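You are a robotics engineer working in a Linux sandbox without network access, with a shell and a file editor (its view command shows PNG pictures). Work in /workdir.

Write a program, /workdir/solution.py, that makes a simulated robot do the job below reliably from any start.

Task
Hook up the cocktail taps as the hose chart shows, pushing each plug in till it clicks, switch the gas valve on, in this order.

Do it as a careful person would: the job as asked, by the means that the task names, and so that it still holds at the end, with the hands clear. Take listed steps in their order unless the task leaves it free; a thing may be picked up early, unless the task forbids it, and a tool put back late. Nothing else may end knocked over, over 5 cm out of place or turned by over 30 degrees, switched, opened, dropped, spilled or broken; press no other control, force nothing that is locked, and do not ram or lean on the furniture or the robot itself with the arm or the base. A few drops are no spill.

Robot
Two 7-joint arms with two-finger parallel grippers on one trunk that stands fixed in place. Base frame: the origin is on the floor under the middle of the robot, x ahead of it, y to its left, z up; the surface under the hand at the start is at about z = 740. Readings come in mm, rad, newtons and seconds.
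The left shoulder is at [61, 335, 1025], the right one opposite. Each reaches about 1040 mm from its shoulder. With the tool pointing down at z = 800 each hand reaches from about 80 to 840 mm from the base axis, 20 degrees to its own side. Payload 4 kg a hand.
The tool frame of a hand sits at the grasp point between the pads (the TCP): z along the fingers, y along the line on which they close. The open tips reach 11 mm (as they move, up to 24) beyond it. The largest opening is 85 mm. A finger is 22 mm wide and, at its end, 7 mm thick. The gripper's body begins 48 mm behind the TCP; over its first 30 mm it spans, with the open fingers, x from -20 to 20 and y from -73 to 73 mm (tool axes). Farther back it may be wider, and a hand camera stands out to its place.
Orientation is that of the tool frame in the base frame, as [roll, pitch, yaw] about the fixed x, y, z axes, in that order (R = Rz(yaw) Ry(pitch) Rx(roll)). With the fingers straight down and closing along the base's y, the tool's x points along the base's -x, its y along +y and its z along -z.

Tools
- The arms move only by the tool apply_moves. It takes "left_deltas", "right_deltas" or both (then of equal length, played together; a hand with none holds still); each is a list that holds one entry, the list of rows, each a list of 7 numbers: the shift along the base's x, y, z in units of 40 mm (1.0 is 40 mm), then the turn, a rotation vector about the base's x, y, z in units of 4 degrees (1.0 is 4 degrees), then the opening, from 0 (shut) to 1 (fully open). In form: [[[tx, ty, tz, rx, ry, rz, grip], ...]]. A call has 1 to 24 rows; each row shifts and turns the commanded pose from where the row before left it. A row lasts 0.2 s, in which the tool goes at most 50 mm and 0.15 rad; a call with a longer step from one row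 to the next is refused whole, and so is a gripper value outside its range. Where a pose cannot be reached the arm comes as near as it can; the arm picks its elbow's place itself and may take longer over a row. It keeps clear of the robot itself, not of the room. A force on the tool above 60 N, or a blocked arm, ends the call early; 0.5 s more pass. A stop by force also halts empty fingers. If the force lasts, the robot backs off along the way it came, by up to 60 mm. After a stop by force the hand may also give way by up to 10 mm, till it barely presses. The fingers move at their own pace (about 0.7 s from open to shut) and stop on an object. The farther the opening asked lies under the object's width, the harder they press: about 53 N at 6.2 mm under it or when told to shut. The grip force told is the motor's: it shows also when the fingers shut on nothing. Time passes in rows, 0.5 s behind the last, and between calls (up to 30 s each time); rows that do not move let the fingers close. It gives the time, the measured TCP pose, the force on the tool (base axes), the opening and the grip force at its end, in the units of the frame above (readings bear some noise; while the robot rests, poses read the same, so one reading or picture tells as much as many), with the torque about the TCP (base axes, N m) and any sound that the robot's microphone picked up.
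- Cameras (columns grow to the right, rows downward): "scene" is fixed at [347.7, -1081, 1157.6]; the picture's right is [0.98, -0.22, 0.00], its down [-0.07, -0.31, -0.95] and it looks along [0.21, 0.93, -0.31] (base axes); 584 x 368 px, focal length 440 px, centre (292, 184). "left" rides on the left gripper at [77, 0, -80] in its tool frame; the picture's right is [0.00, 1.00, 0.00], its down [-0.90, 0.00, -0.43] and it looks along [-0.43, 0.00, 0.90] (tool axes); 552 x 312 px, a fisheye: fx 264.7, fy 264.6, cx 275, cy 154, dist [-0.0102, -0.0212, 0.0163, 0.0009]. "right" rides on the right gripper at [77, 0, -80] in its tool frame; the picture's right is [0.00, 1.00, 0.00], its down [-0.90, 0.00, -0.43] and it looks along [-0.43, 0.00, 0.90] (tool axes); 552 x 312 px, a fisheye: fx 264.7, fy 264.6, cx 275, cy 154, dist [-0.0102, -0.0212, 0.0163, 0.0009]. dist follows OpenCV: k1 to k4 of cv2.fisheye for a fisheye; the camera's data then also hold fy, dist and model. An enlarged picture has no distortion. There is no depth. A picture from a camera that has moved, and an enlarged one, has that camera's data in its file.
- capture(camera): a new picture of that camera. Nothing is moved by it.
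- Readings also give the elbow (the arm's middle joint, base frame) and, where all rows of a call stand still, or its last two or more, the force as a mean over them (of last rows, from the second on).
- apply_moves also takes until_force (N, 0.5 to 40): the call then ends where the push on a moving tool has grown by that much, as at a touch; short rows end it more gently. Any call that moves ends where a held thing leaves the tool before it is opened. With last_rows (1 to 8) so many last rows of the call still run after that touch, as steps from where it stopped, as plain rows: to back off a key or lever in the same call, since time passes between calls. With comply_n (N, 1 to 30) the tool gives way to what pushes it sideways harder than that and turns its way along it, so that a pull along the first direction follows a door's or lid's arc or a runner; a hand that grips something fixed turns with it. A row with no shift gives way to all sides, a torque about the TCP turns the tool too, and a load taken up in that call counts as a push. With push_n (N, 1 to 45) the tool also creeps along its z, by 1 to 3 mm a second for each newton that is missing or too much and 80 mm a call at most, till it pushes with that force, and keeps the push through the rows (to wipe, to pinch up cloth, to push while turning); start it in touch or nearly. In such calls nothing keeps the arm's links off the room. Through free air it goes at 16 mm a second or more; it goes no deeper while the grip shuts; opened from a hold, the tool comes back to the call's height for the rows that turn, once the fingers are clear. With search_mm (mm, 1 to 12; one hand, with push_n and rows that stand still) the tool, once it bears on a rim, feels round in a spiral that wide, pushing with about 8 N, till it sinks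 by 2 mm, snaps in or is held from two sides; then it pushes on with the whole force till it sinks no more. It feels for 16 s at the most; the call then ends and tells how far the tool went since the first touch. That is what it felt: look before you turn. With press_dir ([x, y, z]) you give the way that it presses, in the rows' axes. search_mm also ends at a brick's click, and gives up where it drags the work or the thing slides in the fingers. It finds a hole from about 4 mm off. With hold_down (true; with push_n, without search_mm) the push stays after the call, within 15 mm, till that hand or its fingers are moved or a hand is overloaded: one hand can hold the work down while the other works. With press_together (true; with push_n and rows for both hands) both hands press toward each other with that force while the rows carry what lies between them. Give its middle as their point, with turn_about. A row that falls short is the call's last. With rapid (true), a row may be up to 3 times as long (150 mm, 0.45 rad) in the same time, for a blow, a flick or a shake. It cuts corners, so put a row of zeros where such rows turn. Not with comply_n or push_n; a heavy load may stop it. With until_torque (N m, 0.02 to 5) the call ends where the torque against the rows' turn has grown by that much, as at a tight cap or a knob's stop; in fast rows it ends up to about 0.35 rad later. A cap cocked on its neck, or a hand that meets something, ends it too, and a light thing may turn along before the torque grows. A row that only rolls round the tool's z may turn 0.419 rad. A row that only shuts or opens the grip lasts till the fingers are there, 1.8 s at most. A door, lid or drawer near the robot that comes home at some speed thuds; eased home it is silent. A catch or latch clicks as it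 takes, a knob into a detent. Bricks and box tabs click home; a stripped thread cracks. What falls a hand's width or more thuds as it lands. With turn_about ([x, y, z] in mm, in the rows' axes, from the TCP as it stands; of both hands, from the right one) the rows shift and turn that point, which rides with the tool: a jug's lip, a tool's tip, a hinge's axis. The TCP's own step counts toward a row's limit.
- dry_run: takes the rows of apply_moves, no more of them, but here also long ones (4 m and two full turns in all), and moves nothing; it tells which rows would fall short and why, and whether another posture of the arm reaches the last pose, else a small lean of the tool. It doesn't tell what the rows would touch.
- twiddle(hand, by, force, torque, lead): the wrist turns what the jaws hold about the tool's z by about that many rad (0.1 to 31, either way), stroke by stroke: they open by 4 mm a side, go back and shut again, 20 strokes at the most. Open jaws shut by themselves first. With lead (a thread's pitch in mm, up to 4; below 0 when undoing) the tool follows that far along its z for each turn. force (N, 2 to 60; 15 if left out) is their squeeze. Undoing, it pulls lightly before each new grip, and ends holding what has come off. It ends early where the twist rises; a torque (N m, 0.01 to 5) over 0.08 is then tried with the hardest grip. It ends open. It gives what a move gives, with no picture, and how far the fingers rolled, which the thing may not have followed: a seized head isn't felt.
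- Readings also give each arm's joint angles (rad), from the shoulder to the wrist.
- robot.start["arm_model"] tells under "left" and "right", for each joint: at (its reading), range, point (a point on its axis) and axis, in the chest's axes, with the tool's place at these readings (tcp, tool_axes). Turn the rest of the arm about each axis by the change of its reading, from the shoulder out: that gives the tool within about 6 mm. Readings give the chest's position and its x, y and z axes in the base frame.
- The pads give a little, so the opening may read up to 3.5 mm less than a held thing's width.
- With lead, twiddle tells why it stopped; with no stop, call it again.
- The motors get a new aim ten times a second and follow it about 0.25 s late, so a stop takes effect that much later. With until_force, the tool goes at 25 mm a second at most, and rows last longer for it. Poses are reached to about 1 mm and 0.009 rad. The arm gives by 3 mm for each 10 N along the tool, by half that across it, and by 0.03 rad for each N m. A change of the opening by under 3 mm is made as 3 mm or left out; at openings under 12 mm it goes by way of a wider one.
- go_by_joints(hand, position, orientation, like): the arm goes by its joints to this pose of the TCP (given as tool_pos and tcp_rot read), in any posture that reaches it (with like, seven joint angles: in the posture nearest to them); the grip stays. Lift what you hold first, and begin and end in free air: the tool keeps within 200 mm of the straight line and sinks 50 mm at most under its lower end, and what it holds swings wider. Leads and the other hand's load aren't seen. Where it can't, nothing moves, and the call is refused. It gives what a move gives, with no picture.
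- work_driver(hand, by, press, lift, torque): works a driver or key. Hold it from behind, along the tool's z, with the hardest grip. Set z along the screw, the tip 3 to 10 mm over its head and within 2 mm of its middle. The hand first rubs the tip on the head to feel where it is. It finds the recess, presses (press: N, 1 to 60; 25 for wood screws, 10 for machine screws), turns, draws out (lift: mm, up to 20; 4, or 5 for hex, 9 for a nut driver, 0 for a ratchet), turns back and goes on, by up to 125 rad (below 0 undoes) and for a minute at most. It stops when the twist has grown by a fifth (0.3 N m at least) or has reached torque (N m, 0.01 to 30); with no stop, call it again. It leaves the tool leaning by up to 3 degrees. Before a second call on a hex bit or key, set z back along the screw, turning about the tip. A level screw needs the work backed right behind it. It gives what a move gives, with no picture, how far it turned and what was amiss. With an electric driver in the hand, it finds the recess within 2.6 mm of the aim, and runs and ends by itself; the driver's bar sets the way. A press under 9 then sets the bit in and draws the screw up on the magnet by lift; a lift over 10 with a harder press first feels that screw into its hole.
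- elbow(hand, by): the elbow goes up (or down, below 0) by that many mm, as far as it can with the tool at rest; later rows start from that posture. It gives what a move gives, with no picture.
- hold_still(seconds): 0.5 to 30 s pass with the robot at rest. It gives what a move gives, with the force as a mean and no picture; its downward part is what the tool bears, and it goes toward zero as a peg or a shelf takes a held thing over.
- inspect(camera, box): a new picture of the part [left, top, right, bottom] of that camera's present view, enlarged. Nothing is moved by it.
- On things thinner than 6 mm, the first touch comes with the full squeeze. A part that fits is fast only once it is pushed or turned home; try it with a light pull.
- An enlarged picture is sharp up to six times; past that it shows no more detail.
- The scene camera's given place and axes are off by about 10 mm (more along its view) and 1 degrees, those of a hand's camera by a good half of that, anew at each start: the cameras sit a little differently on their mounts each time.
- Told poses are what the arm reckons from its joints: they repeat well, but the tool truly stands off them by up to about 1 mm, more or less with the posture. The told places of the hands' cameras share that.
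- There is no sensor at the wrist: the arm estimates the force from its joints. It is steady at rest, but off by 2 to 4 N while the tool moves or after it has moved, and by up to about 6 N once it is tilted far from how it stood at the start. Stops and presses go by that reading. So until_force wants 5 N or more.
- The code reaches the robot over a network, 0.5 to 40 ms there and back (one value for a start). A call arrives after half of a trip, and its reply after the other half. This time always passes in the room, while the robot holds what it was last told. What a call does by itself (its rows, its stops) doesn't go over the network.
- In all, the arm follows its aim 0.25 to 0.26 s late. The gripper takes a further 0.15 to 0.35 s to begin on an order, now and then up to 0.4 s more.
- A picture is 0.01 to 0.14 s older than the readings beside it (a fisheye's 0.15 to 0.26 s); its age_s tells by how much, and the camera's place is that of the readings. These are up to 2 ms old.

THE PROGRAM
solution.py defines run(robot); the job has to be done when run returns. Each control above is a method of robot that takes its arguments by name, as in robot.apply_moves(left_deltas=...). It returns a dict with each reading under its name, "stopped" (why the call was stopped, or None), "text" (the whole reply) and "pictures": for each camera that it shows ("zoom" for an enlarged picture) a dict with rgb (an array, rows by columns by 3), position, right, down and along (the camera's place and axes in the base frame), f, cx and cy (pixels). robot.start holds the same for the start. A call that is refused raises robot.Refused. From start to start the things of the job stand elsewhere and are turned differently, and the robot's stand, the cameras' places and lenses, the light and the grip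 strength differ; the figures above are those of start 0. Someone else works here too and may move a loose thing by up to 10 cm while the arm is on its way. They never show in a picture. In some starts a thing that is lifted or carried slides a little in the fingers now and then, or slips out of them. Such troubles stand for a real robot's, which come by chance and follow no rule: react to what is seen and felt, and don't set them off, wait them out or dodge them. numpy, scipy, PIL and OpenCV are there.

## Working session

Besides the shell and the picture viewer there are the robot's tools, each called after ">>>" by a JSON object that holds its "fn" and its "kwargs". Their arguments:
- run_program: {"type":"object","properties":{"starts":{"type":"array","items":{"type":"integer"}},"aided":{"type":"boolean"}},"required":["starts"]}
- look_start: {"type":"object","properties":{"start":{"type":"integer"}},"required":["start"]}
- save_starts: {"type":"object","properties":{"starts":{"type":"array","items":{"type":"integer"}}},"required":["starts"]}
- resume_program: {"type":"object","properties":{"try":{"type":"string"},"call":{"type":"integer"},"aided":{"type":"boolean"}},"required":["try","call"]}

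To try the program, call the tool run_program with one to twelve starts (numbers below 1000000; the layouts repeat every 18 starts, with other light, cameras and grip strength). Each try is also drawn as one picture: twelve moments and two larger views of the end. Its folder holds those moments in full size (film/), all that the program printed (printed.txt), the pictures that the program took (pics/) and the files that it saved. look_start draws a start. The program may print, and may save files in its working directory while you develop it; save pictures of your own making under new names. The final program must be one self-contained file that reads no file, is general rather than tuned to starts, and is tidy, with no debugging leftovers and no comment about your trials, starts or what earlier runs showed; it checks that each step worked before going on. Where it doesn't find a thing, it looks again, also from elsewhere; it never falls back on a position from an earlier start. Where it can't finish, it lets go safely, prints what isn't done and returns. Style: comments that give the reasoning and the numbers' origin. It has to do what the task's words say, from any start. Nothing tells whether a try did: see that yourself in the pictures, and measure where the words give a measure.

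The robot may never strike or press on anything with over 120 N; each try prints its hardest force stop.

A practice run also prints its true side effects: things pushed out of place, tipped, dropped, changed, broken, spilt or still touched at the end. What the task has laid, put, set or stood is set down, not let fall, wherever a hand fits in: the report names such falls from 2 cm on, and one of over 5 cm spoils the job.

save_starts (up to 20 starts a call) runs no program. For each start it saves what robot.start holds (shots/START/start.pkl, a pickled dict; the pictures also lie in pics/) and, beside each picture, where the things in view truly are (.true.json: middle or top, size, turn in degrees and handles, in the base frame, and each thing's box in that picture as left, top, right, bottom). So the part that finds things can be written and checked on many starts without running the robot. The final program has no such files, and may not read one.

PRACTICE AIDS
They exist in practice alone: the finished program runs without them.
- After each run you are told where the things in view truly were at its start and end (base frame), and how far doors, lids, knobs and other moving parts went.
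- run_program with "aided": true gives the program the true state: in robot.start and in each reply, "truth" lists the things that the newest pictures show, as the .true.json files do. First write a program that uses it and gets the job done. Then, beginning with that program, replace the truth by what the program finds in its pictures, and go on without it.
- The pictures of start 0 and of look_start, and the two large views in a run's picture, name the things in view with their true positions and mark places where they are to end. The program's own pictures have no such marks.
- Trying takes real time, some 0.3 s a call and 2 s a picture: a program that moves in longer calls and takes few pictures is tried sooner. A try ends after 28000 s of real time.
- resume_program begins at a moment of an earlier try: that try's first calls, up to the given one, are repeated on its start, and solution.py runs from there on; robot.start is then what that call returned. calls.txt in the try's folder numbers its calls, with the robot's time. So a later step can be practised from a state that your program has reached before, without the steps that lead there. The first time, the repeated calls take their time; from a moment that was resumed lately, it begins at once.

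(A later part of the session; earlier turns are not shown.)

```bash
cd /workdir && ls && wc -l src/*.py && cmp main.py solution.py && echo same; cat src/i_job.py
```

```text
__pycache__
build.sh
dev.py
e1.py
ed.py
heldset.py
ik.py
lg.py
lgs.sh
lib0.py
main.py
main010.py
main031.py
mock.py
pics
probe.txt
py
runs
sh.py
shots
solution.py
solution_dev.py
src
src010
src012
src016
start0
t1.py
t2.py
t3.py
t4.py
t5.py
t6.py
t7.py
t8.py
t9.py
theld.py
tl.py
unused.py
v
x1.py
x10.py
x11.py
x12.py
x13.py
x14.py
x15.py
x16.py
x17.py
x18.py
x19.py
x2.py
x20.py
x21.py
x22.py
x23.py
x24.py
x25.py
x26.py
x27.py
x28.py
x29.py
x3.py
x30.py
x31.py
x32.py
x33.py
x34.py
x4.py
x5.py
x6.py
x7.py
x8.py
x9.py
   64 src/a_head.py
   92 src/b_view.py
  145 src/c_station.py
   98 src/d_chart.py
  269 src/e_plugs.py
   30 src/f_checks.py
  279 src/g_rig.py
  256 src/h_bench.py
  677 src/i_job.py
 1910 total
same
# ---------------------------------------------------------------------------- the job

CRUISE = 165.0                   # at this height the fingers clear the units and the valve
LOOKOUT = (223.0, 370.0)         # out and up: from here a camera sees the counter's whole depth
LOOKOUT_SIDES = {"left": -80.0, "right": -620.0}
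APART = 420.0                    # between the hands, so that neither wrist is in the way
CARRY = 190.0                    # a hose held at both ends sags by less than this
AT_EASE = 400.0                  # a hose with one end in rests with the other so far to the side
DOORSTEP = 62.0                  # plugs come down so far out, inside the finished hoses' loops
VALVE_OPENING = 42.0             # the fingers then bear 7 mm inside the handle's ends
SURE, DOUBTFUL = 0.7, 0.45       # scores: a plug for sure; worth an enlarged picture


class Job:
    def __init__(self, robot):
        self.rig = Rig(robot)
        self.station = self.bench = self.links = None
        self.held = {}               # hand: its grip
        self.left_at = None          # where a plug last left the fingers
        self.strangers = []          # the other hoses' plugs, as they lay when this one was begun
        self.valve_open = False

    # -- getting about

    def rise(self, hand):
        pose = self.rig.pose(hand)
        short = TABLE + CRUISE - pose.at[2]
        return pose.shifted(short * UP) if short > 25 else pose

    def travel(self, goals, rest=3):
        """Take empty hands to these poses, over everything. Tells whether they got there."""
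        for again in (False, True):
            for hand in goals:
                if again or not self.rig.well_poised(hand):
                    self.poise(hand)
            if self.rig.move({hand: [self.rise(hand), goal] for hand, goal in goals.items()}, rest=rest):
                return True
        return False

    def poise(self, hand):
        """Go back to the working posture, from well above and before the equipment."""
        station, pose = self.station, self.rig.pose(hand)
        clear = station.place(max(station.out(pose.at), 180), station.side(pose.at),
                              max(pose.at[2] - TABLE, 300))
        self.rig.move({hand: [self.rise(hand), Pose(clear, *pose.angles)]})
        self.rig.turn_wrist_over(hand)

    def lookout(self, side):
        return Pose(self.station.place(LOOKOUT[0], side, LOOKOUT[1]), self.station.yaw)

    def make_way(self, hand, at):
        """Send the other hand aside, if it is empty, as this one is to go to `at`."""
        other = OTHER[hand]
        now, way = self.rig.at(other), SIDE[other]
        limit = way * self.station.side(at) + APART
        if other not in self.held and (way * self.station.side(now) < limit - 20 or now[2] < TABLE + 300):
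            self.travel({other: self.lookout(way * max(limit, way * LOOKOUT_SIDES[other]))}, rest=0)

    # -- getting to know the place

    def find_units(self):
        """Place the row roughly, looking round from above if the first pictures don't show it."""
        rig = self.rig
        self.station = find_station(rig.start_views())
        for hand in ("right", "left"):
            if not (rig.turn_wrist_over(hand) or rig.turn_wrist_over(hand)):
                raise Failure(f"the {hand} arm can't take up its working posture")
        for yaw in (0, -25, 25):
            if self.station is None:
                rig.move({hand: [Pose(np.array([330, 230 * SIDE[hand], TABLE + 400]), yaw, 15)]
                          for hand in HANDS}, rest=3)
                self.station = find_station([rig.capture(hand) for hand in HANDS])
        if self.station is None:
            raise Failure("the row of units isn't seen")

    def read_links(self):
        """Read the chart behind the row, from a second and third place if need be."""
        rig, station = self.rig, self.station
        for out, side, height, tilt in ((135, -310, 520, 52), (170, -400, 480, 55), (100, -250, 560, 45),
                                        (200, -340, 540, 48)):
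            at = station.place(out, side, height)
            hand = "left" if at[1] > 0 else "right"
            self.make_way(hand, at)
            self.travel({hand: Pose(at, station.yaw, tilt)}, rest=1)
            places = chart_blocks(rig.capture(hand), station)
            if places is not None:
                self.links = read_chart(rig.zoom(hand, places[::20, ::20]), station)
            self.poise(hand)
            if self.links:
                return
        raise Failure("the hose chart can't be read")

    def calibrate(self):
        """Look at the sockets from several sides: turning about them tells an offset
        of a camera on its hand from an offset of the whole row."""
        rig, told, views = self.rig, dict(self.rig.mount), []
        for extra in (0, 25):
            for sides, yaw, distance, height in (((0, -425), 0, 120, 200), ((-85, -595), 40, 110, 190),
                                                 ((-85, -595), -40, 110, 190), ((-255, -680), 0, 80, 180)):
                facing = self.station.yaw + yaw
                aims = {hand: self.station.place(0, side + extra, height + extra)
                        for hand, side in zip(HANDS, sides)}
                self.travel({hand: Pose(aim - distance * heading(facing), facing, 15)
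                             for hand, aim in aims.items()})
                for hand, aim in aims.items():
                    around = grid([*aim[:2], TABLE + SOCKET_HEIGHT], self.station.left, UP, 150, 50, 50)
                    views.append((hand, rig.zoom(hand, around)))
            station, mounts, counts = calibrate(views, self.station, told)
            if min(counts.values()) >= 9:
                self.station, rig.mount = station, mounts
                return
        raise Failure("too few sockets are seen")

    # -- finding plugs

    def look_down(self, hand, middle, half_length, half_depth):
        station = self.station
        middle = np.array([middle[0], middle[1], TABLE])
        corners = [middle + i * (half_length + 25) * station.left + j * half_depth * station.inward
                   for i in (-1, 1) for j in (-1, 1)]
        return TopView(self.rig.zoom(hand, corners), middle, half_length, half_depth, station)

    def seek(self, colour, tops, behind, most):
        """The plugs of this colour in the top views, of which there are `most` at the most.
        Doubtful finds get an enlarged look."""
        sources = {plug: top.view.hand for top in tops for plug in top.plugs(colour, 10, behind)}
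        found = []
        for plug in distinct(sources)[:most + 4]:
            if DOUBTFUL < plug.score < SURE and len(found) <= most:
                view = self.rig.zoom(sources[plug], grid(plug.at, [1, 0, 0], [0, 1, 0], 50, 50, 50))
                plug = fit_lying(view, plug)
            elif plug.score < SURE:
                continue
            if plug.score > DOUBTFUL + 0.1:
                found.append(plug)
        return found

    def survey(self, shift, behind):
        """Look over the whole counter with both hands; `shift` changes the point of view."""
        bench = self.bench
        self.travel({hand: self.lookout(LOOKOUT_SIDES[hand] + shift) for hand in HANDS})
        bench.tops = [self.look_down(hand, self.station.place(180, LOOKOUT_SIDES[hand] + half, 0), 190, 180)
                      for hand in HANDS for half in (160, -170)]
        wanting = [colour for *ports, colour in self.links for port in ports if port not in bench.seated]
        bench.loose = [plug for colour in sorted(set(wanting))
                       for plug in self.seek(colour, bench.tops, behind, wanting.count(colour))]

    def look_closely(self, hand, plug):
        """Hover over a plug and place it exactly. Gives the top view, or None if it has gone."""
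        over = plug.at + 32 * heading(plug.yaw)      # the plug is then 12 degrees off the vertical
        pose = Pose(np.array([over[0], over[1], TABLE + CRUISE]), self.bench.facing(hand, plug.yaw))
        self.make_way(hand, pose.at)
        if not self.travel({hand: pose}):
            return None
        top = self.look_down(hand, plug.at, 55, 55)
        finds = top.plugs(plug.colour, 3, plug.at - HOSE_SPAN * plug.axis) + [fit_lying(top.view, plug)]
        near = [seen for seen in finds if distance(seen.at, plug.at) < 30 and seen.score > DOUBTFUL + 0.05]
        if not near:
            return None
        seen = max(near, key=lambda seen: seen.score - distance(seen.at, plug.at) / 100)
        plug.at, plug.axis, plug.score = seen.at, seen.axis, seen.score
        return top

    # -- taking plugs and setting them down

    def holds(self, grip):
        """By the opening: a body is 16 mm thick, a nipple or ferrule 7 to 9, and the pads give."""
        low, high = (13.0, 17.5) if abs(grip.along) < BODY_HALF else (3.0, 11.0)
        return self.held.get(grip.hand) is grip and low < self.rig.gap(grip.hand) < high

    def held_plug(self, grip):
        """The plug where the grip has it, by the arm's readings."""
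        axes = self.rig.axes(grip.hand)
        return Plug(grip.plug.colour, self.rig.at(grip.hand) + axes @ grip.middle, axes @ grip.axis)

    def descend(self, hand, pose):
        """Go down along the fingers, the last part by feel. Gives how far short they stay."""
        rig, back = self.rig, -pose.axes[:, 2]
        if (rig.move({hand: [pose.shifted(120 * back), pose.shifted(55 * back)]}, step=30)
                and rig.move({hand: [pose.shifted(10 * back)]}, step=5, until_force=10)):
            rig.move({hand: [pose]}, step=2.5, until_force=10)
        return distance(rig.at(hand), pose.at)

    def close_on(self, grip):
        """Go down to the grip and shut. Tells whether the plug is held; if not, the hand is up again."""
        rig, hand = self.rig, grip.hand
        rig.opening[hand] = grip.opening
        short = self.descend(hand, grip.pose)
        if short < 9:                                # else the fingers stand on something, above the plug
            rig.grip(hand, 0)
            self.held[hand] = grip
        if not self.holds(grip):
            self.let_go(hand, grip.opening + 3)
            return False
        grip.firm &= short < 3
        grip.note(grip.plug, rig.at(hand), rig.axes(hand))
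        grip.middle[1] = 0                           # shutting has centred it
        return True

    def let_go(self, hand, opening=OPENING):
        if hand in self.held:
            self.left_at = self.held_plug(self.held.pop(hand)).at
        self.rig.grip(hand, opening)
        self.rig.shift(hand, -110 * self.rig.axes(hand)[:, 2], step=25)

    def rake(self, hand, plug):
        """Draw a plug that can't be gripped away from the fronts or the edge, by its hose."""
        rig, inward = self.rig, 1 if self.station.out(plug.at) > COUNTER_DEPTH / 2 else -1
        pose = self.bench.rake_pose(hand, plug, inward)
        if pose:
            rig.opening[hand] = 0.0
            if self.travel({hand: pose.shifted(-170 * pose.axes[:, 2])}):
                if self.descend(hand, pose) < 14:
                    rig.shift(hand, (85 + 10 * inward) * inward * self.station.inward, step=5, until_force=20)
                rig.shift(hand, -110 * pose.axes[:, 2], step=25)
            rig.opening[hand] = OPENING

    def take(self, plug, takers, tops):
        """One try at gripping the plug, firmly with one of the takers if that can be done.
        Gives the grip, or None if the plug has to be looked for anew."""
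        bench, free = self.bench, [hand for hand in HANDS if hand not in self.held]
        grip = bench.best_grip(plug, free, takers, tops)
        hand = grip.hand if grip else min(free, key=lambda hand: distance(plug.at, self.rig.shoulder[hand]))
        self.rig.opening[hand] = OPENING
        top = self.look_closely(hand, plug)
        grip = top and bench.best_grip(plug, [hand], takers, [top])
        if grip and self.close_on(grip):
            return grip
        out = self.station.out(plug.at)              # past the edge a plug sags, and is seen amiss
        if out > COUNTER_DEPTH - 15 or (top and not grip and not 80 < out < COUNTER_DEPTH - 80):
            self.rake(hand, plug)
        bench.miss(plug, grip.along if grip else 10)
        return None

    def put_down(self, grip, takers=(), tops=(), fits=None, yaw=None):
        """Set the held plug down: on a clear spot that `fits`, if one is found, else where it is."""
        rig, hand, plug = self.rig, grip.hand, grip.plug
        if fits and self.holds(grip):
            held, start = self.held_plug(grip), rig.pose(hand)
            yaw = start.yaw if yaw is None else self.bench.facing(hand, yaw)
            plug.at, plug.axis = held.at + (TABLE + PLUG_RADIUS - held.at[2]) * UP, heading(held.yaw)
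            spot = self.bench.free_spot(plug, yaw, hand, takers, tops, fits)
            if spot is not None:
                self.make_way(hand, spot)
                # On a long way the fingers must clear other plugs, on a short one only hoses.
                height = max(held.at[2] - spot[2], min(20 + distance(spot, plug.at) / 8, 50))
                over = Pose.placing(grip.middle, spot + height * UP, yaw, grip.pose.tilt,
                                    np.clip(grip.pose.roll, -16, 16))
                lifted = start.shifted((spot[2] + height - held.at[2]) * UP)
                rig.move({hand: [lifted, over]}, step=15, until_force=15)
        if self.holds(grip):
            rig.shift(hand, (TABLE + PLUG_RADIUS + 1 - self.held_plug(grip).at[2]) * UP, step=8, until_force=8)
        plug.axis = heading(self.held_plug(grip).yaw)
        self.let_go(hand, grip.opening)
        plug.at = np.array([*self.left_at[:2], TABLE + PLUG_RADIUS])

    def fetch(self, plug, takers, tops, fits, yaw=None):
        """Get a firm grip on the plug with one of the takers, towing it to a better place
        that `fits` if need be. Gives the grip, or None if it has to be looked for anew."""
        for _ in range(3):
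            grip = self.take(plug, takers, tops)
            if grip is None or grip.firm:
                return grip
            self.put_down(grip, takers, tops, fits, yaw)
< truncated lines 351-463 >
...  self.let_go("left")                      # the head has slipped out; the tail goes on alone
            return self.holds(grip) and self.bring(grip, port, height)
        return rig.arrived(hand, paths[hand][-1]) and self.holds(grip)

    def sight_held(self, grip, socket):
        """Measure how the plug really sits in the fingers; gives where the socket is seen."""
        guess, across = self.held_plug(grip), self.rig.axes(grip.hand)[:, 1]
        view = self.rig.zoom(grip.hand, grid(guess.at + 15 * guess.axis, guess.axis, across, 50, 25, 25))
        plug = fit_held(view, guess)
        if plug.score > DOUBTFUL:
            grip.note(plug, view.tcp, view.tool_axes)
        seen = find_socket(view, self.station, socket, 4)
        return socket if seen is None else seen

    def push_home(self, hand):
        """Push from 2 mm before the socket; tells whether the latch has clicked. The catch
        lies 11 mm on; a touch much sooner is the rim, and the hand feels round for the hole."""
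        rig, inward = self.rig, self.station.inward
        start, clicks = rig.at(hand), rig.clicks
        for search in (False, True):
            if search:
                rig.play({hand: [np.zeros(6)] * 8}, push_n=15, search_mm=5, press_dir=inward.tolist())
            rig.shift(hand, 45 * inward, step=3, until_force=12)
            if (rig.at(hand) - start) @ inward > 5:
                if rig.clicks == clicks:
                    rig.press(hand, inward)
                break
        return rig.clicks > clicks

    def insert(self, grip, port):
        """Push the held plug into the socket before it and let go. Tells whether it clicked."""
        rig, station, hand = self.rig, self.station, grip.hand

        def aim(socket, gap, **options):
            roll = self.bench.push_roll(grip, port)  # None: it has slid so that the hand would strike
            return roll is not None and rig.move(
                {hand: [grip.holding(socket - (gap + TIP) * station.inward, station.yaw, roll)]}, **options)

        for attempt in range(3):
            if attempt == 1:
                rig.brace(hand, station.inward)
            if not (aim(station.socket(port), 14, step=15, rest=3) and self.holds(grip)):
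                break
            seen = self.sight_held(grip, station.socket(port))
            if not aim(seen, 8, step=6):
                break
            aim(seen, 2, step=6, until_force=10)
            if self.push_home(hand):
                self.let_go(hand)
                self.bench.seated[port] = grip.plug.colour
                return True
            rig.shift(hand, -30 * station.inward, step=5)
        return False

    # -- one hose

    def choose(self, colour):
        """The plug to begin with, or None. The outermost hose goes first, as a finished
        hose's loop could push it off the counter. A plug that points right is the last resort."""
        bench = self.bench

        def cost(head):
            tail, grip = bench.likely_tail(head), bench.best_grip(head, HANDS, ["left"], bench.tops)
            out = (self.station.out(head.at) + self.station.out((tail or head).at)) / 2
            return ((grip.cost if grip else 60) - out + 60 * (tail is None) + 40 * bench.missed(head.at)
                    + 1000 * max(SURE - head.score, 0) + 500 * (head not in bench.heads()))

        return min((plug for plug in bench.loose if plug.colour == colour), key=cost, default=None)

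    def clear_way(self, chosen, port):
        """Tow one other head to the left, if the coming loop would lie over it or leave no
        room to get it away from the fronts. Tells whether anything was touched."""
        station, bench = self.station, self.bench
        for head in bench.heads():
            margin = 70 if station.out(head.at) > 60 else 250
            if (head is not chosen and station.side(head.at) < min(PORT_SIDES[port] + margin, 70)
                    and head.score > SURE - 0.08 and bench.missed(head.at) < 3):
                grip = self.take(head, ["left"], bench.tops)
                if grip and grip.hand == "left":
                    self.put_down(grip, ["left"], bench.tops, lambda spots: station.side(spots) > 80,
                                  station.yaw + 90)
                elif grip:
                    self.put_down(grip, ["left"], bench.tops, station.on_counter)
                if grip and station.side(head.at) < 70:
                    bench.miss(head)
                return True
        return False

    def lay(self, link):
        """Begin a hose: take both its ends, push the tail in and then the head."""
        station, bench, (head_port, tail_port, colour) = self.station, self.bench, link
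        head = self.choose(colour)
        if head is None or self.clear_way(head, head_port):
            return
        self.strangers = [plug for plug in bench.loose if plug is not head]
        lead = self.fetch(head, ["left"], bench.tops, station.on_counter, station.yaw + 90)
        if lead is None:
            return
        bench.loose.remove(head)
        for _ in range(3):
            if not (self.holds(lead) and self.rig.well_poised("left")):
                break
            grip = self.take_tail(lead)
            if grip is None:
                continue
            if self.bring(grip, tail_port, CARRY) and self.insert(grip, tail_port):
                if "left" in self.held:
                    self.close_loop(lead, head_port, tail_port)
                return
            if self.holds(grip):
                self.rig.move({"right": [grip.holding(
                    station.place(130, station.side(self.held_plug(grip).at), 80), station.yaw - 70)]}, step=15)
            self.put_down(grip)
        if "left" in self.held:
            self.put_down(lead, ["left"], bench.tops, station.on_counter)
            bench.miss(head)

    def close_loop(self, grip, port, partner):
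        """Push in the held plug of a hose that sits in `partner` already. If that fails or
        this hand can't reach the socket, it is set down where the stiff hose is at ease."""
        station, bench, hand = self.station, self.bench, grip.hand
        anchor = station.socket(partner)
        # The nearer the two sockets, the farther out the loop stands: it is then swung
        # higher, so that it comes down on the loose hoses and doesn't sweep them away.
        height = 235 - 0.4 * abs(PORT_SIDES[port] - PORT_SIDES[partner])
        if hand in bench.pushers(port) and self.holds(grip):
            there = self.bring(grip, port, height)
            if there and self.insert(grip, port):
                return
            if not there and self.holds(grip) and len(bench.pushers(port)) > 1:
                bench.too_far.add((hand, port))
            if self.holds(grip):
                self.rig.shift(hand, (TABLE + height - self.held_plug(grip).at[2]) * UP, step=15)
        way = math.copysign(1, partner - port)
        self.put_down(grip, bench.pushers(port), bench.tops, lambda spots: (
            np.abs(distance(spots, anchor) - AT_EASE - 30) < 35) & (way * (spots - anchor) @ station.left > 0),
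            station.yaw + 80 * way)

    def finish(self, port, partner, colour, patient):
        """Fetch the loose end of the hose that sits in `partner`, and push it in.

        That end lies near where it left the fingers, and not where another hose's plug
        lay before. While `patient`, it rather looks again than take any other.
        """
        bench, anchor = self.bench, self.station.socket(partner)

        def doubt(plug):
            lay_there = any(distance(plug.at, other.at) < 20 for other in self.strangers)
            return (min(distance(plug.at, self.left_at), 300) + 400 * lay_there
                    + 60 * bench.missed(plug.at) + 1000 * max(SURE - plug.score, 0))

        plug = min((plug for plug in bench.loose if plug.colour == colour
                    and distance(plug.at, anchor) < HOSE_SPAN + 20), key=doubt, default=None)
        if plug and (doubt(plug) < 200 or not patient):
            grip = self.fetch(plug, bench.pushers(port), bench.tops,
                              lambda spots: distance(spots, anchor) < AT_EASE + 70)
            if grip:
                self.close_loop(grip, port, partner)

    def hook_up(self, link):
        """Work on one line of the chart till both its plugs are in, looking afresh after each setback."""
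        *ports, colour = link
        for attempt in range(15):
            done = [port for port in ports if port in self.bench.seated]
            if len(done) == 2:
                return
            shift = (0, 0, 70, -70)[attempt % 4]
            if done:
                self.survey(shift, self.station.socket(done[0]))
                self.finish(sum(ports) - done[0], done[0], colour, patient=attempt % 4 != 3)
            else:
                self.survey(shift, self.station.place(180, np.mean(PORT_SIDES), 0))
                self.lay(link)
        if not all(port in self.bench.seated for port in ports):
            raise Failure(f"the hose from {PORTS[ports[0]]} to {PORTS[ports[1]]} can't be hooked up")

    # -- checking

    def look_at_port(self, port):
        """The plug that is seen in a socket, home or not, or None; and whether the hole is seen."""
        rig, station = self.rig, self.station
        socket = station.socket(port)
        over = Pose(station.place(35, PORT_SIDES[port], CRUISE), station.yaw, HOLD_TILT)
        hand = min(HANDS, key=lambda hand: rig.stretch(hand, over))
        self.make_way(hand, over.at)
        self.travel({hand: over})
        view = rig.zoom(hand, grid(socket - 25 * station.inward, station.left, station.inward, 40, 40, 40))
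        return (seated_plug(view, station, port, self.bench.seated[port]),
                find_socket(view, station, socket, 3) is not None)

    def check(self):
        """Look that every plug is still home, and press home those that have come out a
        little. Tells whether nothing was amiss."""
        station, bench, sound = self.station, self.bench, True
        for port in range(len(PORTS)):
            plug, hole = self.look_at_port(port)
            if (station.out(plug.at) < BODY_HALF + 4) if plug else not hole:
                continue
            sound, colour = False, bench.seated.pop(port)
            if plug:
                rolls = {hand: bench.push_roll(bench.grip_in_socket(hand, plug), port) or 0
                         for hand in bench.pushers(port)}
                hand = min(rolls, key=lambda hand: abs(rolls[hand]))
                grip = bench.grip_in_socket(hand, plug, rolls[hand])
                self.make_way(hand, plug.at)
                self.travel({hand: grip.pose.shifted(-120 * grip.pose.axes[:, 2])})
                if not self.close_on(grip):
                    bench.seated[port] = colour      # it is looked at again in the next round
                elif not self.insert(grip, port):
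                    self.close_loop(grip, port, next(i + j - port for i, j, _ in self.links if port in (i, j)))
        return sound

    # -- the valve

    def look_at_valve(self):
        """The handle's middle and its turn from OFF, seen from over it."""
        rig, station = self.rig, self.station
        pivot = station.place(*HANDLE_PLACE)
        self.make_way("left", pivot)
        rig.opening["left"] = 60.0
        for back, up in ((20, 95), (45, 110), (10, 80)):
            self.travel({"left": Pose(pivot - back * station.inward + up * UP, station.yaw, HOLD_TILT)})
            view = rig.zoom("left", grid(pivot, station.left, station.inward, 55, 55, 55))
            handle = find_handle(view, station)
            if handle:
                return handle
        raise Failure("the valve's handle isn't seen")

    def turn_valve(self, middle, turned, torque):
        """Turn the handle to ON with a finger behind each of its arms.

        It isn't gripped, so the hand can keep leaning toward the robot, which it needs
        for reach. The last degrees go slowly, till the stop is felt.
        """
        rig, station = self.rig, self.station
        # The fingers' inner corners touch the handle when they lag it by this angle.
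        lag = math.degrees(math.atan2(PAD_HALF, VALVE_OPENING / 2)
                           + math.asin(HANDLE_HALF[1] / math.hypot(PAD_HALF, VALVE_OPENING / 2)))

        def at(turn):
            yaw = turn - lag
            return Pose.placing([0, 0, 11], middle, station.yaw + yaw, *leaning(HOLD_TILT, yaw))

        start = at(turned - 25)
        rig.opening["left"] = VALVE_OPENING
        if (rig.move({"left": [start.shifted(70 * UP), start.shifted(30 * UP)]}, step=20)
                and rig.move({"left": [start]}, step=5, until_force=10)):
            slow = max(turned - 10, 75)
            if rig.move({"left": [at(turn) for turn in np.arange(turned - 20, slow, 5)]}, until_torque=3):
                rig.move({"left": [at(turn) for turn in np.arange(slow, 102, 1.2)]}, until_torque=torque)
            reached = rig.pose("left").yaw - station.yaw + lag
            rig.move({"left": [at(reached - 15)]})
        rig.move({"left": [rig.pose("left").shifted(70 * UP)]}, step=20)

    def open_valve(self):
        torques = [0.8, 1.5, 2.2]
        middle, turned = self.look_at_valve()
        while turned < 85:
            if not torques:
                raise Failure("the gas valve doesn't turn all the way")
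            self.turn_valve(middle, turned, torques.pop(0))
            middle, turned = self.look_at_valve()
        self.valve_open = True

    # -- the whole job

    def do(self):
        self.find_units()
        self.read_links()
        self.calibrate()
        self.bench = Bench(self.rig, self.station)
        for _ in range(3):
            # From right to left: the heads, by which the hoses are drawn, stay uncovered.
            for link in sorted(self.links, key=lambda link: -link[1]):
                self.hook_up(link)
            if self.check():
                self.open_valve()
                return
        raise Failure("the plugs don't stay in")

    def leave(self):
        """Set down whatever is still held, and take both hands up and away."""
        for grip in list(self.held.values()):
            self.put_down(grip, HANDS, self.bench.tops, self.station.on_counter)
        if self.station:
            self.travel({hand: self.lookout(LOOKOUT_SIDES[hand]) for hand in HANDS}, rest=0)

    def undone(self):
        seated = self.bench.seated if self.bench else {}
        return ([f"plug into {name}" for port, name in enumerate(PORTS) if port not in seated]
                + ["gas valve on"] * (not self.valve_open))


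def run(robot):
    job = Job(robot)
    for step in (job.do, job.leave):
        try:
            step()
        except (Failure, robot.Refused) as trouble:
            print("Stopped:", trouble)
    print("Not done: " + ", ".join(job.undone()) if job.undone() else "All hoses are in and the gas is on.")
```

```bash
cd /workdir && sed -n 262,385p src/i_job.py
```

```text
            if grip is None or grip.firm:
                return grip
            self.put_down(grip, takers, tops, fits, yaw)
        return None

    # -- getting a hose out of the heap, and finding its other end

    def pull(self, lead, goal):
        """Take the held head to this pose; tells whether it is there. This goes by feel, as
        the tail may catch in a finished hose; it is then given slack and pulled harder."""
        for force in (12, 16, 20):
            way = goal.at - self.rig.at("left")
            there = self.rig.move({"left": [goal]}, step=20, until_force=force)
            if there or not self.holds(lead):
                break
            self.rig.shift("left", -40 * unit(way), step=20)
        return there and self.holds(lead)

    def hang(self, lead):
        """Lift the hose by its head till it hangs free, so that whatever lay on it slides off.

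        A rising hose leaves the table within 300 mm of its head. So it is first drawn so
        far past the finished hoses, and then slips out from under them without lifting them.
        """
        station, head = self.station, self.held_plug(lead)
        side = max([0] + [PORT_SIDES[port] + 320 for port in self.bench.seated])
        out = min(np.clip(station.out(head.at), 140, 220), station.out(HANG_LINE * station.inward))
        drawn = station.place(out, max(side, station.side(head.at)), DRAW_HEIGHT)
        self.make_way("left", station.place(out, side, 0))
        return all(self.pull(lead, goal) for goal in (
            self.rig.pose("left").shifted((drawn - head.at) * UP), lead.holding(drawn, station.yaw + 90),
            *(self.bench.aloft(lead, station.place(out, side, height), 90) for height in (450, HANG_HEIGHT))))

    def lay_down(self, lead):
        """Lay the hanging hose on top of the others, with its tail in a clear place.
        Gives that place, or None if the hand didn't get down with it in good order."""
        rig, station, bench = self.rig, self.station, self.bench
        side = station.side(LANDING)
        self.travel({"right": self.lookout(min(side - 150, station.side(rig.at("left")) - APART))})
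        spot = bench.landing(lead, self.look_down("right", station.place(180, side, 0), 150, 180))
        over, *down = bench.laying(lead, spot)
        self.make_way("left", over.at)
        rig.swing_aloft(over)
        rig.move({"left": down}, step=22)
        if self.holds(lead) and rig.well_poised("left") and distance(rig.at("left"), down[-1].at) < 40:
            return spot
        bench.misses.append(spot)
        return None

    def watch_tail(self, lead, spot):
        """The plug that lies a hose's length behind the held head, or None; and the top view."""
        station, head, side = self.station, self.held_plug(lead), self.station.side(spot)
        self.travel({"right": self.lookout(side - 40)})
        top = self.look_down("right", station.place(180, side, 0), 130, 180)
        tails = [plug for plug in self.seek(head.colour, [top], head.at, 2)
                 if plug.axis @ head.axis < 0 and -90 < distance(plug.at, head.at) - HOSE_SPAN < 30]
        return min(tails, default=None, key=lambda plug: (
            distance(plug.at, spot) - 200 * plug.score + 40 * self.bench.missed(plug.at))), top

    def one_hose(self, lead, grip):
        """Whether the two held plugs are ends of one hose: it then comes taut as the hands part."""
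        rig = self.rig
        rig.shift("right", 5 * UP, rest=2)
        line = self.held_plug(lead).at - self.held_plug(grip).at
        before, way = rig.force("right"), unit(line)
        rig.shift("left", (HOSE_SPAN + 45) * way - line, step=3, rest=2, until_force=8)
        taut = rig.reading["stopped"] or (rig.force("right") - before) @ way > 3
        span = distance(self.held_plug(lead).at, self.held_plug(grip).at)
        rig.shift("left", (HOSE_SPAN - 25 - span) * way, step=20)
        return bool(taut) and span > HOSE_SPAN - 25 and self.holds(lead) and self.holds(grip)

    def take_tail(self, lead):
        """Get the held hose's other end into the right hand. Gives that grip, or None."""
        spot = self.lay_down(lead) if self.hang(lead) else None
        if spot is None:
            return None
        station, head = self.station, self.held_plug(lead)

        def fits(spots):
            return (distance(spots, head.at) < HOSE_SPAN - 5) & ((spots - LANDING) @ station.left < 80)

        tail, top = self.watch_tail(lead, spot)
        grip = tail and self.fetch(tail, ["right"], [top], fits, station.yaw - 85)
        if grip and self.one_hose(lead, grip):
            return grip
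        if grip:
            self.put_down(grip)
        self.bench.misses.append(spot)
        return None

    # -- pushing plugs in

    def bring(self, grip, port, height):
        """Swing the held plug round to before its socket, at this height over the table.
        If the left hand holds the hose's head, it goes along so that the hose stays slack."""
        rig, station, hand = self.rig, self.station, grip.hand
        held, start, goal = self.held_plug(grip), rig.pose(hand), PORT_SIDES[port]
        side, out, roll = station.side(held.at), station.out(held.at), self.bench.push_roll(grip, port)
        if roll is None:
            return False
        paths = {hand: [
            start.shifted((TABLE + height - held.at[2]) * UP),
            grip.holding(station.place(max((out + DOORSTEP) / 2, 100), (side + goal) / 2, height),
                         (start.yaw + station.yaw) / 2, roll / 2),
            *(grip.holding(station.place(DOORSTEP, goal, up), station.yaw, roll)
              for up in (height, SOCKET_HEIGHT))]}
        if hand == "right" and "left" in self.held:
            lead = self.held["left"]
            sides = (side + HOSE_SPAN - 50, (side + goal) / 2 + AT_EASE + 60, goal + AT_EASE)
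            outs = (station.out(self.held_plug(lead).at), 200, 200)
            paths["left"] = [lead.holding(station.place(out, side, height), station.yaw + 90)
                             for out, side in zip(outs, sides)]
        self.make_way(hand, station.place(0, -SIDE[hand] * max(-SIDE[hand] * side, -SIDE[hand] * goal), 0))
        rig.move(paths, step=22)
        if len(paths) > 1 and not self.holds(self.held["left"]):
            self.let_go("left")                      # the head has slipped out; the tail goes on alone
            return self.holds(grip) and self.bring(grip, port, height)
        return rig.arrived(hand, paths[hand][-1]) and self.holds(grip)

    def sight_held(self, grip, socket):
        """Measure how the plug really sits in the fingers; gives where the socket is seen."""
        guess, across = self.held_plug(grip), self.rig.axes(grip.hand)[:, 1]
        view = self.rig.zoom(grip.hand, grid(guess.at + 15 * guess.axis, guess.axis, across, 50, 25, 25))
        plug = fit_held(view, guess)
```

```bash
cd /workdir && cat src/h_bench.py; grep -n "standing_out" src/*.py
```

```text
# ---------------------------------------------------------------------------- what lies where

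FINGER_TIP = 23.5                # the nearly shut fingers reach so far beyond the grasp point
PAD_HALF = 11.0
FINGER = 7.0                     # a finger's thickness at its end
# The hand's outline by depth along the tool's z: half its thickness, half its width when
# shut, and what the width gains of the opening. From the task's figures and from the
# other hand's pictures of it.
OUTLINE = np.array([(-130, 40, 45, 0), (-82, 38, 60, 0), (-65, 20, 63, 0.25), (-45, 20, 55, 0.35),
                    (-22, 20, 34, 0.7), (-10, 13, 16, 1), (FINGER_TIP, PAD_HALF, FINGER, 1)])
CAMERA_CORNERS = np.array([(100, y, z) for y in (-25, 25) for z in (-62, -100)], float)
YAW_RANGE = {"left": -205.0, "right": -155.0}    # each wrist turns a full round from here
OPENING = 28.0                   # 6 mm of room on either side of a plug
HOLD_TILT = 8.0                  # leaning back so far keeps the knuckles off the fronts
HOLD_ALONG = -2.0                # the pads' middle, from the middle of the body
FIRM_ROLL = 10.0                 # rolled farther, the pads don't reach under a lying plug's axis
DRAW_HEIGHT = 100.0              # a hose is drawn with its head over the other plugs
DRAWN_SPAN = 533.0               # its tail then lies so far behind, measured along the table
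HANG_HEIGHT = 585.0              # a hose hangs 530 down from a level head,
HANG_BEHIND = 110.0              # and so far behind it
HANG_LINE = 420.0                # a high hand nearer than this x would have its wrist over the shoulder
LANDING = np.array([450.0, 120.0, TABLE])        # both the high left hand and the low right get here


@dataclass
class Grip:
    """A way to take a plug, and where the plug then is in the tool's frame. Only a firm
    grip will do for pushing it in; the others serve to tow it to a better place."""
    hand: str
    plug: Plug
    pose: Pose
    opening: float = OPENING
    along: float = HOLD_ALONG
    firm: bool = True
    cost: float = 0.0

    def __post_init__(self):
        self.note(self.plug, self.pose.at, self.pose.axes)

    def note(self, plug, tcp, axes):
        self.middle, self.axis = (plug.at - tcp) @ axes, plug.axis @ axes

    def holding(self, at, yaw, roll=0.0):
        """The pose that holds the plug level, with its middle at `at`."""
        tilt = math.degrees(math.atan2(self.axis[2], -self.axis[0]))
        return Pose.placing(self.middle, at, yaw, tilt, roll)


class Bench:
    """What is known of the plugs, and where the hands can go among them."""

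    def __init__(self, rig, station):
        self.rig, self.station = rig, station
        self.loose = []              # the plugs on the table, as last seen
        self.seated = {}             # port: the colour of the plug in it
        self.tops = []               # the newest top views of the whole counter
        self.misses = []             # places where nothing came of trying for a plug
        self.too_far = set()         # (hand, port): the arm didn't get there after all

    def miss(self, plug, along=10.0):
        self.misses.append(plug.at + along * plug.axis)

    def missed(self, at, within=35.0):
        return sum(distance(at, miss) < within for miss in self.misses)

    def heads(self):
        """The hoses lie along the row; their left ends are called heads, the right ones tails."""
        return [plug for plug in self.loose if plug.axis @ self.station.left > 0]

    def likely_tail(self, head):
        """The plug that lies most nearly a hose's length behind this one, or None."""
        tails = [plug for plug in self.loose if plug.colour == head.colour
                 and plug.axis @ head.axis < 0 < (head.at - plug.at) @ head.axis
                 and -45 < distance(plug.at, head.at) - HOSE_SPAN < 20]
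        return min(tails, key=lambda plug: abs(distance(plug.at, head.at) - HOSE_SPAN), default=None)

    # -- room

    def room(self, pose, opening):
        """By how many mm the hand clears the fronts and the plugs that sit in them."""
        def halves(depths):
            return (np.interp(depths, OUTLINE[:, 0], OUTLINE[:, 1]),
                    np.interp(depths, OUTLINE[:, 0], OUTLINE[:, 2] + OUTLINE[:, 3] * opening / 2))

        station, depths = self.station, np.linspace(OUTLINE[0, 0], FINGER_TIP, 32)
        thick, wide = halves(depths)
        # Across the hand: the flat linkage, and farther back the round body.
        corners = ((np.minimum(thick, 20), wide), (thick, 0 * wide), (0.8 * thick, np.minimum(0.6 * thick, wide)))
        hull = np.vstack([np.c_[i * x, j * y, depths] for x, y in corners for i in (-1, 1) for j in (-1, 1)]
                         + [CAMERA_CORNERS])
        hull = pose.at + hull @ pose.axes.T
        beside = np.abs(station.side(hull) + 2 * UNIT_PITCH) - 2 * UNIT_PITCH - FRONT[0] / 2
        least = np.max([station.out(hull), beside, hull[:, 2] - TABLE - FRONT[1]], 0).min()
        for port in self.seated:                 # the plug, and the hose as far as it stands out
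            points = station.socket(port) - np.arange(0, 70, 10)[:, None] * station.inward
            x, y, z = ((points - pose.at) @ pose.axes).T
            thick, wide = halves(z)
            fingers = np.max([np.abs(x) - thick, np.abs(y) - wide, z - FINGER_TIP], 0)
            camera = np.max([-x, x - 100, np.abs(y) - 25, z + 62], 0)
            least = min(least, np.min([fingers, camera]) - PLUG_RADIUS)
        return least

    def taken(self, points, tops, plug):
        """Whether hoses, or plugs other than `plug`, lie at these places."""
        taken = np.any([top.taken(points) for top in tops], 0)
        for other in self.loose:
            if distance(other.at, plug.at) > 12:
                along, across = ((points - other.at) @ heading(other.yaw + a) for a in (0, 90))
                taken |= (np.abs(along) < 19) & (np.abs(across) < 11)
                taken |= (np.abs(along - 3) < 29) & (np.abs(across) < 5)
        return taken

    # -- grips

    def facing(self, hand, yaw):
        return (yaw - YAW_RANGE[hand]) % 360 + YAW_RANGE[hand]

    def grip_pose(self, hand, at, yaw, roll, opening):
        """The pose with the fingers astride `at` and their lowest corner on the table."""
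        pose = Pose(at, self.facing(hand, yaw), HOLD_TILT * (abs(roll) <= FIRM_ROLL), roll)
        half = (opening + 2 * PLUG_RADIUS) / 4 + FINGER                  # half way shut
        lowest = at[2] + pose.axes[2, 2] * FINGER_TIP - np.abs(pose.axes[2, :2]) @ [PAD_HALF, half]
        return pose.shifted(pose.axes[:, 2] * (TABLE - 0.3 - lowest) / pose.axes[2, 2])

    def high_grip_pose(self, hand, at, yaw, roll):
        """The pose with the finger tips just past the axis, near the top of a 7 mm hose."""
        return Pose.placing([0, 0, FINGER_TIP - 2.2], at, self.facing(hand, yaw), 0, roll)

    def grip_in_socket(self, hand, plug, roll=0.0):
        """The grip on a plug that hangs in its socket."""
        at = plug.at + HOLD_ALONG * plug.axis
        return Grip(hand, plug, Pose.placing([0, 0, 17], at, self.station.yaw, HOLD_TILT, roll))

    def push_roll(self, grip, port, spare=3):
        """The least roll with which the grip can push its plug home, or None. Rolling
        about the plug's axis brings the wrist nearer to the shoulder."""
        for roll in -SIDE[grip.hand] * np.arange(0, 49, 3):
            pose = grip.holding(self.station.home(port), self.station.yaw, roll)
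            if self.rig.reaches(grip.hand, pose, spare + 0.3 * abs(roll)) and self.room(pose, OPENING) > -3:
                return roll
        return None

    def pushers(self, port):
        """The hands that can serve this socket, with reach to spare for a plug that has slid."""
        plug = Plug("", self.station.home(port), self.station.inward)
        return [hand for hand in HANDS if (hand, port) not in self.too_far
                and self.push_roll(self.grip_in_socket(hand, plug), port, 10) is not None]

    def can_take(self, hands, at, yaw):
        """Whether one of the hands could take a plug there firmly and with ease, hoses aside."""
        for hand, roll in itertools.product(hands, (0, -FIRM_ROLL, FIRM_ROLL)):
            pose = self.grip_pose(hand, at, yaw, roll, OPENING)
            if self.rig.reaches(hand, pose, 20) and self.room(pose, OPENING) > 15:
                return True
        return False

    def best_grip(self, plug, hands, takers, tops):
        """The most promising grip by one of `hands`, or None. A firm one by one of the
        `takers` costs under 20 where nothing is in the way; the others cost more."""
        grips = []
        # Along the plug, opening, radius there, cost. The last two: nipple and ferrule.
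        for along, opening, radius, cost in ((HOLD_ALONG, OPENING, 8, 0), (HOLD_ALONG, 23, 8, 3),
                                             (-6, 23, 8, 6), (2, 23, 8, 8),
                                             (30, 18, 3.5, 28), (-30, 20, 4.5, 32)):
            at = plug.at + along * heading(plug.yaw)
            across = np.outer([1, -1], np.linspace(radius + 2.5, opening / 2 + FINGER, 5)).ravel()
            taken = self.taken(np.array([[at + a * heading(plug.yaw) + b * heading(plug.yaw + 90)
                                          for a in np.linspace(-PAD_HALF, PAD_HALF, 6)] for b in across]), tops, plug)
            cost += 200 * taken.mean() + 15 * self.missed(at, 3)
            # A hose between the open fingers would be carried off too, so they must shut above it.
            on_body, high = abs(along) < BODY_HALF, taken[np.abs(across) < opening / 2].any()
            for hand, roll in itertools.product(hands, (0, -5, 5, -10, 10, -16, 16)):
                pose = (self.high_grip_pose(hand, at, plug.yaw, roll) if high
                        else self.grip_pose(hand, at, plug.yaw, roll, opening))
                room = self.room(pose, opening)
                if room > 0 and self.rig.reaches(hand, pose, 3):
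                    firm = on_body and not high and abs(roll) <= FIRM_ROLL and hand in takers
                    extra = 20 * (on_body and not firm) + abs(roll) / 3 + 2 * max(4 - room, 0)
                    extra += self.rig.stretch(hand, pose) / 300 + 2 * (hand not in takers)
                    grips.append(Grip(hand, plug, pose, opening, along, firm, cost + extra))
        return min(grips, key=lambda grip: grip.cost, default=None)

    def rake_pose(self, hand, plug, inward):
        """Shut fingers beside the plug's hose, set to draw it inward (1) or outward (-1); or None.

        With their thin way across the hose and leaning that way by 33 degrees they take
        the least room: their outer corner can then stand 16 mm from the fronts.
        """
        station, behinds = self.station, np.roll([45, 80, 115], -self.missed(plug.at))
        for behind, way in itertools.product(behinds, (SIDE[hand], -SIDE[hand])):
            hose, lean = plug.at - behind * plug.axis, inward * way
            corner = station.place(max(station.out(hose) + 18 * inward, 16), station.side(hose), 1)
            pose = Pose.placing([0, -lean * FINGER, FINGER_TIP], corner, station.yaw + 90 * way, 0, 33 * lean)
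            if self.room(pose, 0) > 0 and self.rig.reaches(hand, pose):
                return pose
        return None

    def free_spot(self, plug, yaw, carrier, takers, tops, fits):
        """The nearest clear place that `fits`, where the carrier can set the plug down
        and one of the takers can take it; or None."""
        spots = np.array([self.station.place(out, side, PLUG_RADIUS)
                          for out in np.arange(90, COUNTER_DEPTH - 60, 10)
                          for side in np.arange(COUNTER_ENDS[1] + 60, COUNTER_ENDS[0] - 100, 15)])
        spots = spots[fits(spots) & (distance(spots, plug.at) > 35)]
        if not len(spots):
            return None
        patch = grid([0, 0, 0], heading(yaw), heading(yaw + 90), 32, 32, 4.0).reshape(-1, 3)
        crowd = self.taken(spots[:, None] + patch, tops, plug).mean(1)
        # Going backward would push the plug into a loop of its own hose.
        backward = np.maximum((plug.at - spots) @ heading(plug.yaw), 0)
        cost = distance(spots, plug.at) + 2 * backward + 2500 * crowd + 40 * (crowd > 0)
        return next((spot for spot in spots[np.argsort(cost)]
                     if self.can_take([carrier], spot, yaw) and self.can_take(takers, spot, yaw)), None)

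    # -- hanging a hose up and laying it down

    def aloft(self, lead, at, yaw):
        """The pose that holds a head high up. The hand has to lean for that: toward the top
        by up to 27 degrees for the range of joint 6, and farther where reach demands it."""
        least = max(27 - (TABLE + HANG_HEIGHT - at[2]) / 3.5, 0)
        poses = [lead.holding(at, self.station.yaw + yaw, -roll) for roll in np.arange(least, 58, 3)]
        return next((pose for pose in poses if self.rig.reaches("left", pose, 20)), poses[-1])

    def laying(self, lead, spot):
        """The poses that lay a hanging hose down with its tail at `spot`; the first is over it.

        Once the tip has touched, the head goes as much to the left as down, so the tail
        topples the right way and stays. Near the robot the head is turned and led askew.
        """
        station, ahead = self.station, max(HANG_LINE - spot[0], 0)
        first, last = np.degrees(np.arccos([min(ahead / HANG_BEHIND, 1), ahead / DRAWN_SPAN]))
        over = (spot - 75 * station.left + HANG_BEHIND * heading(station.yaw + first)
                + (HANG_HEIGHT - PLUG_RADIUS) * UP)
        touch = over + 25 * station.left - 65 * UP
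        end = spot + DRAWN_SPAN * heading(station.yaw + last) + (DRAW_HEIGHT - PLUG_RADIUS) * UP
        return [self.aloft(lead, over, first)] + [
            self.aloft(lead, touch + share * (end - touch), first + share * (last - first))
            for share in (0, 0.1, 0.25, 0.5, 1)]

    def landing(self, lead, top):
        """The clearest place for the hanging tail in the strip that both arms can serve."""
        station, rig = self.station, self.rig
        # Farther out the head would have to be turned by over 45 degrees, with the wrist over the shoulder.
        farthest = min(COUNTER_DEPTH - 65, station.out(HANG_LINE * station.inward) + 0.72 * HANG_BEHIND)
        middle = station.place((farthest + 95) / 2, station.side(LANDING), PLUG_RADIUS)
        spots = grid(middle, station.left, station.inward, 80, (farthest - 95) / 2, 8).reshape(-1, 3)
        patch = grid([0, 0], [1, 0], [0, 1], 60, 44, 4).reshape(-1, 2)
        weights = np.exp(-((patch / [45, 26]) ** 2).sum(1))      # it lands within about 15 mm
        crowd = top.taken(spots[:, None] + patch @ [station.left, station.inward]) @ weights / weights.sum()
        cost = (2000 * crowd + distance(spots, middle - 20 * station.left) / 3
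                + [60 * self.missed(spot, 45) for spot in spots])
        return next((spot for spot in spots[np.argsort(cost)]
                     if all(self.can_take(["right"], spot, station.yaw - 90 + turn) for turn in (-12, 12))
                     and all(rig.reaches("left", pose, 10) for pose in self.laying(lead, spot))), middle)


src/e_plugs.py:20:def standing_out(logs, colour):
src/e_plugs.py:110:        contrast = np.choose(kinds[:, None], [np.abs(step).max(-1), standing_out(step, guess.colour), step[..., 0]])
src/e_plugs.py:163:        values = standing_out(log_colour(view.sample(places)), plug.colour)
src/e_plugs.py:180:    if (np.median(standing_out(body, "red")) > 0.45) != (plug.colour == "red"):
src/e_plugs.py:182:    body, around = standing_out(body, plug.colour), standing_out(around, plug.colour)
src/e_plugs.py:224:        red = standing_out(self.logs, "red")
src/e_plugs.py:233:        padded = np.pad(standing_out(self.logs, colour), rim, mode="edge")
```

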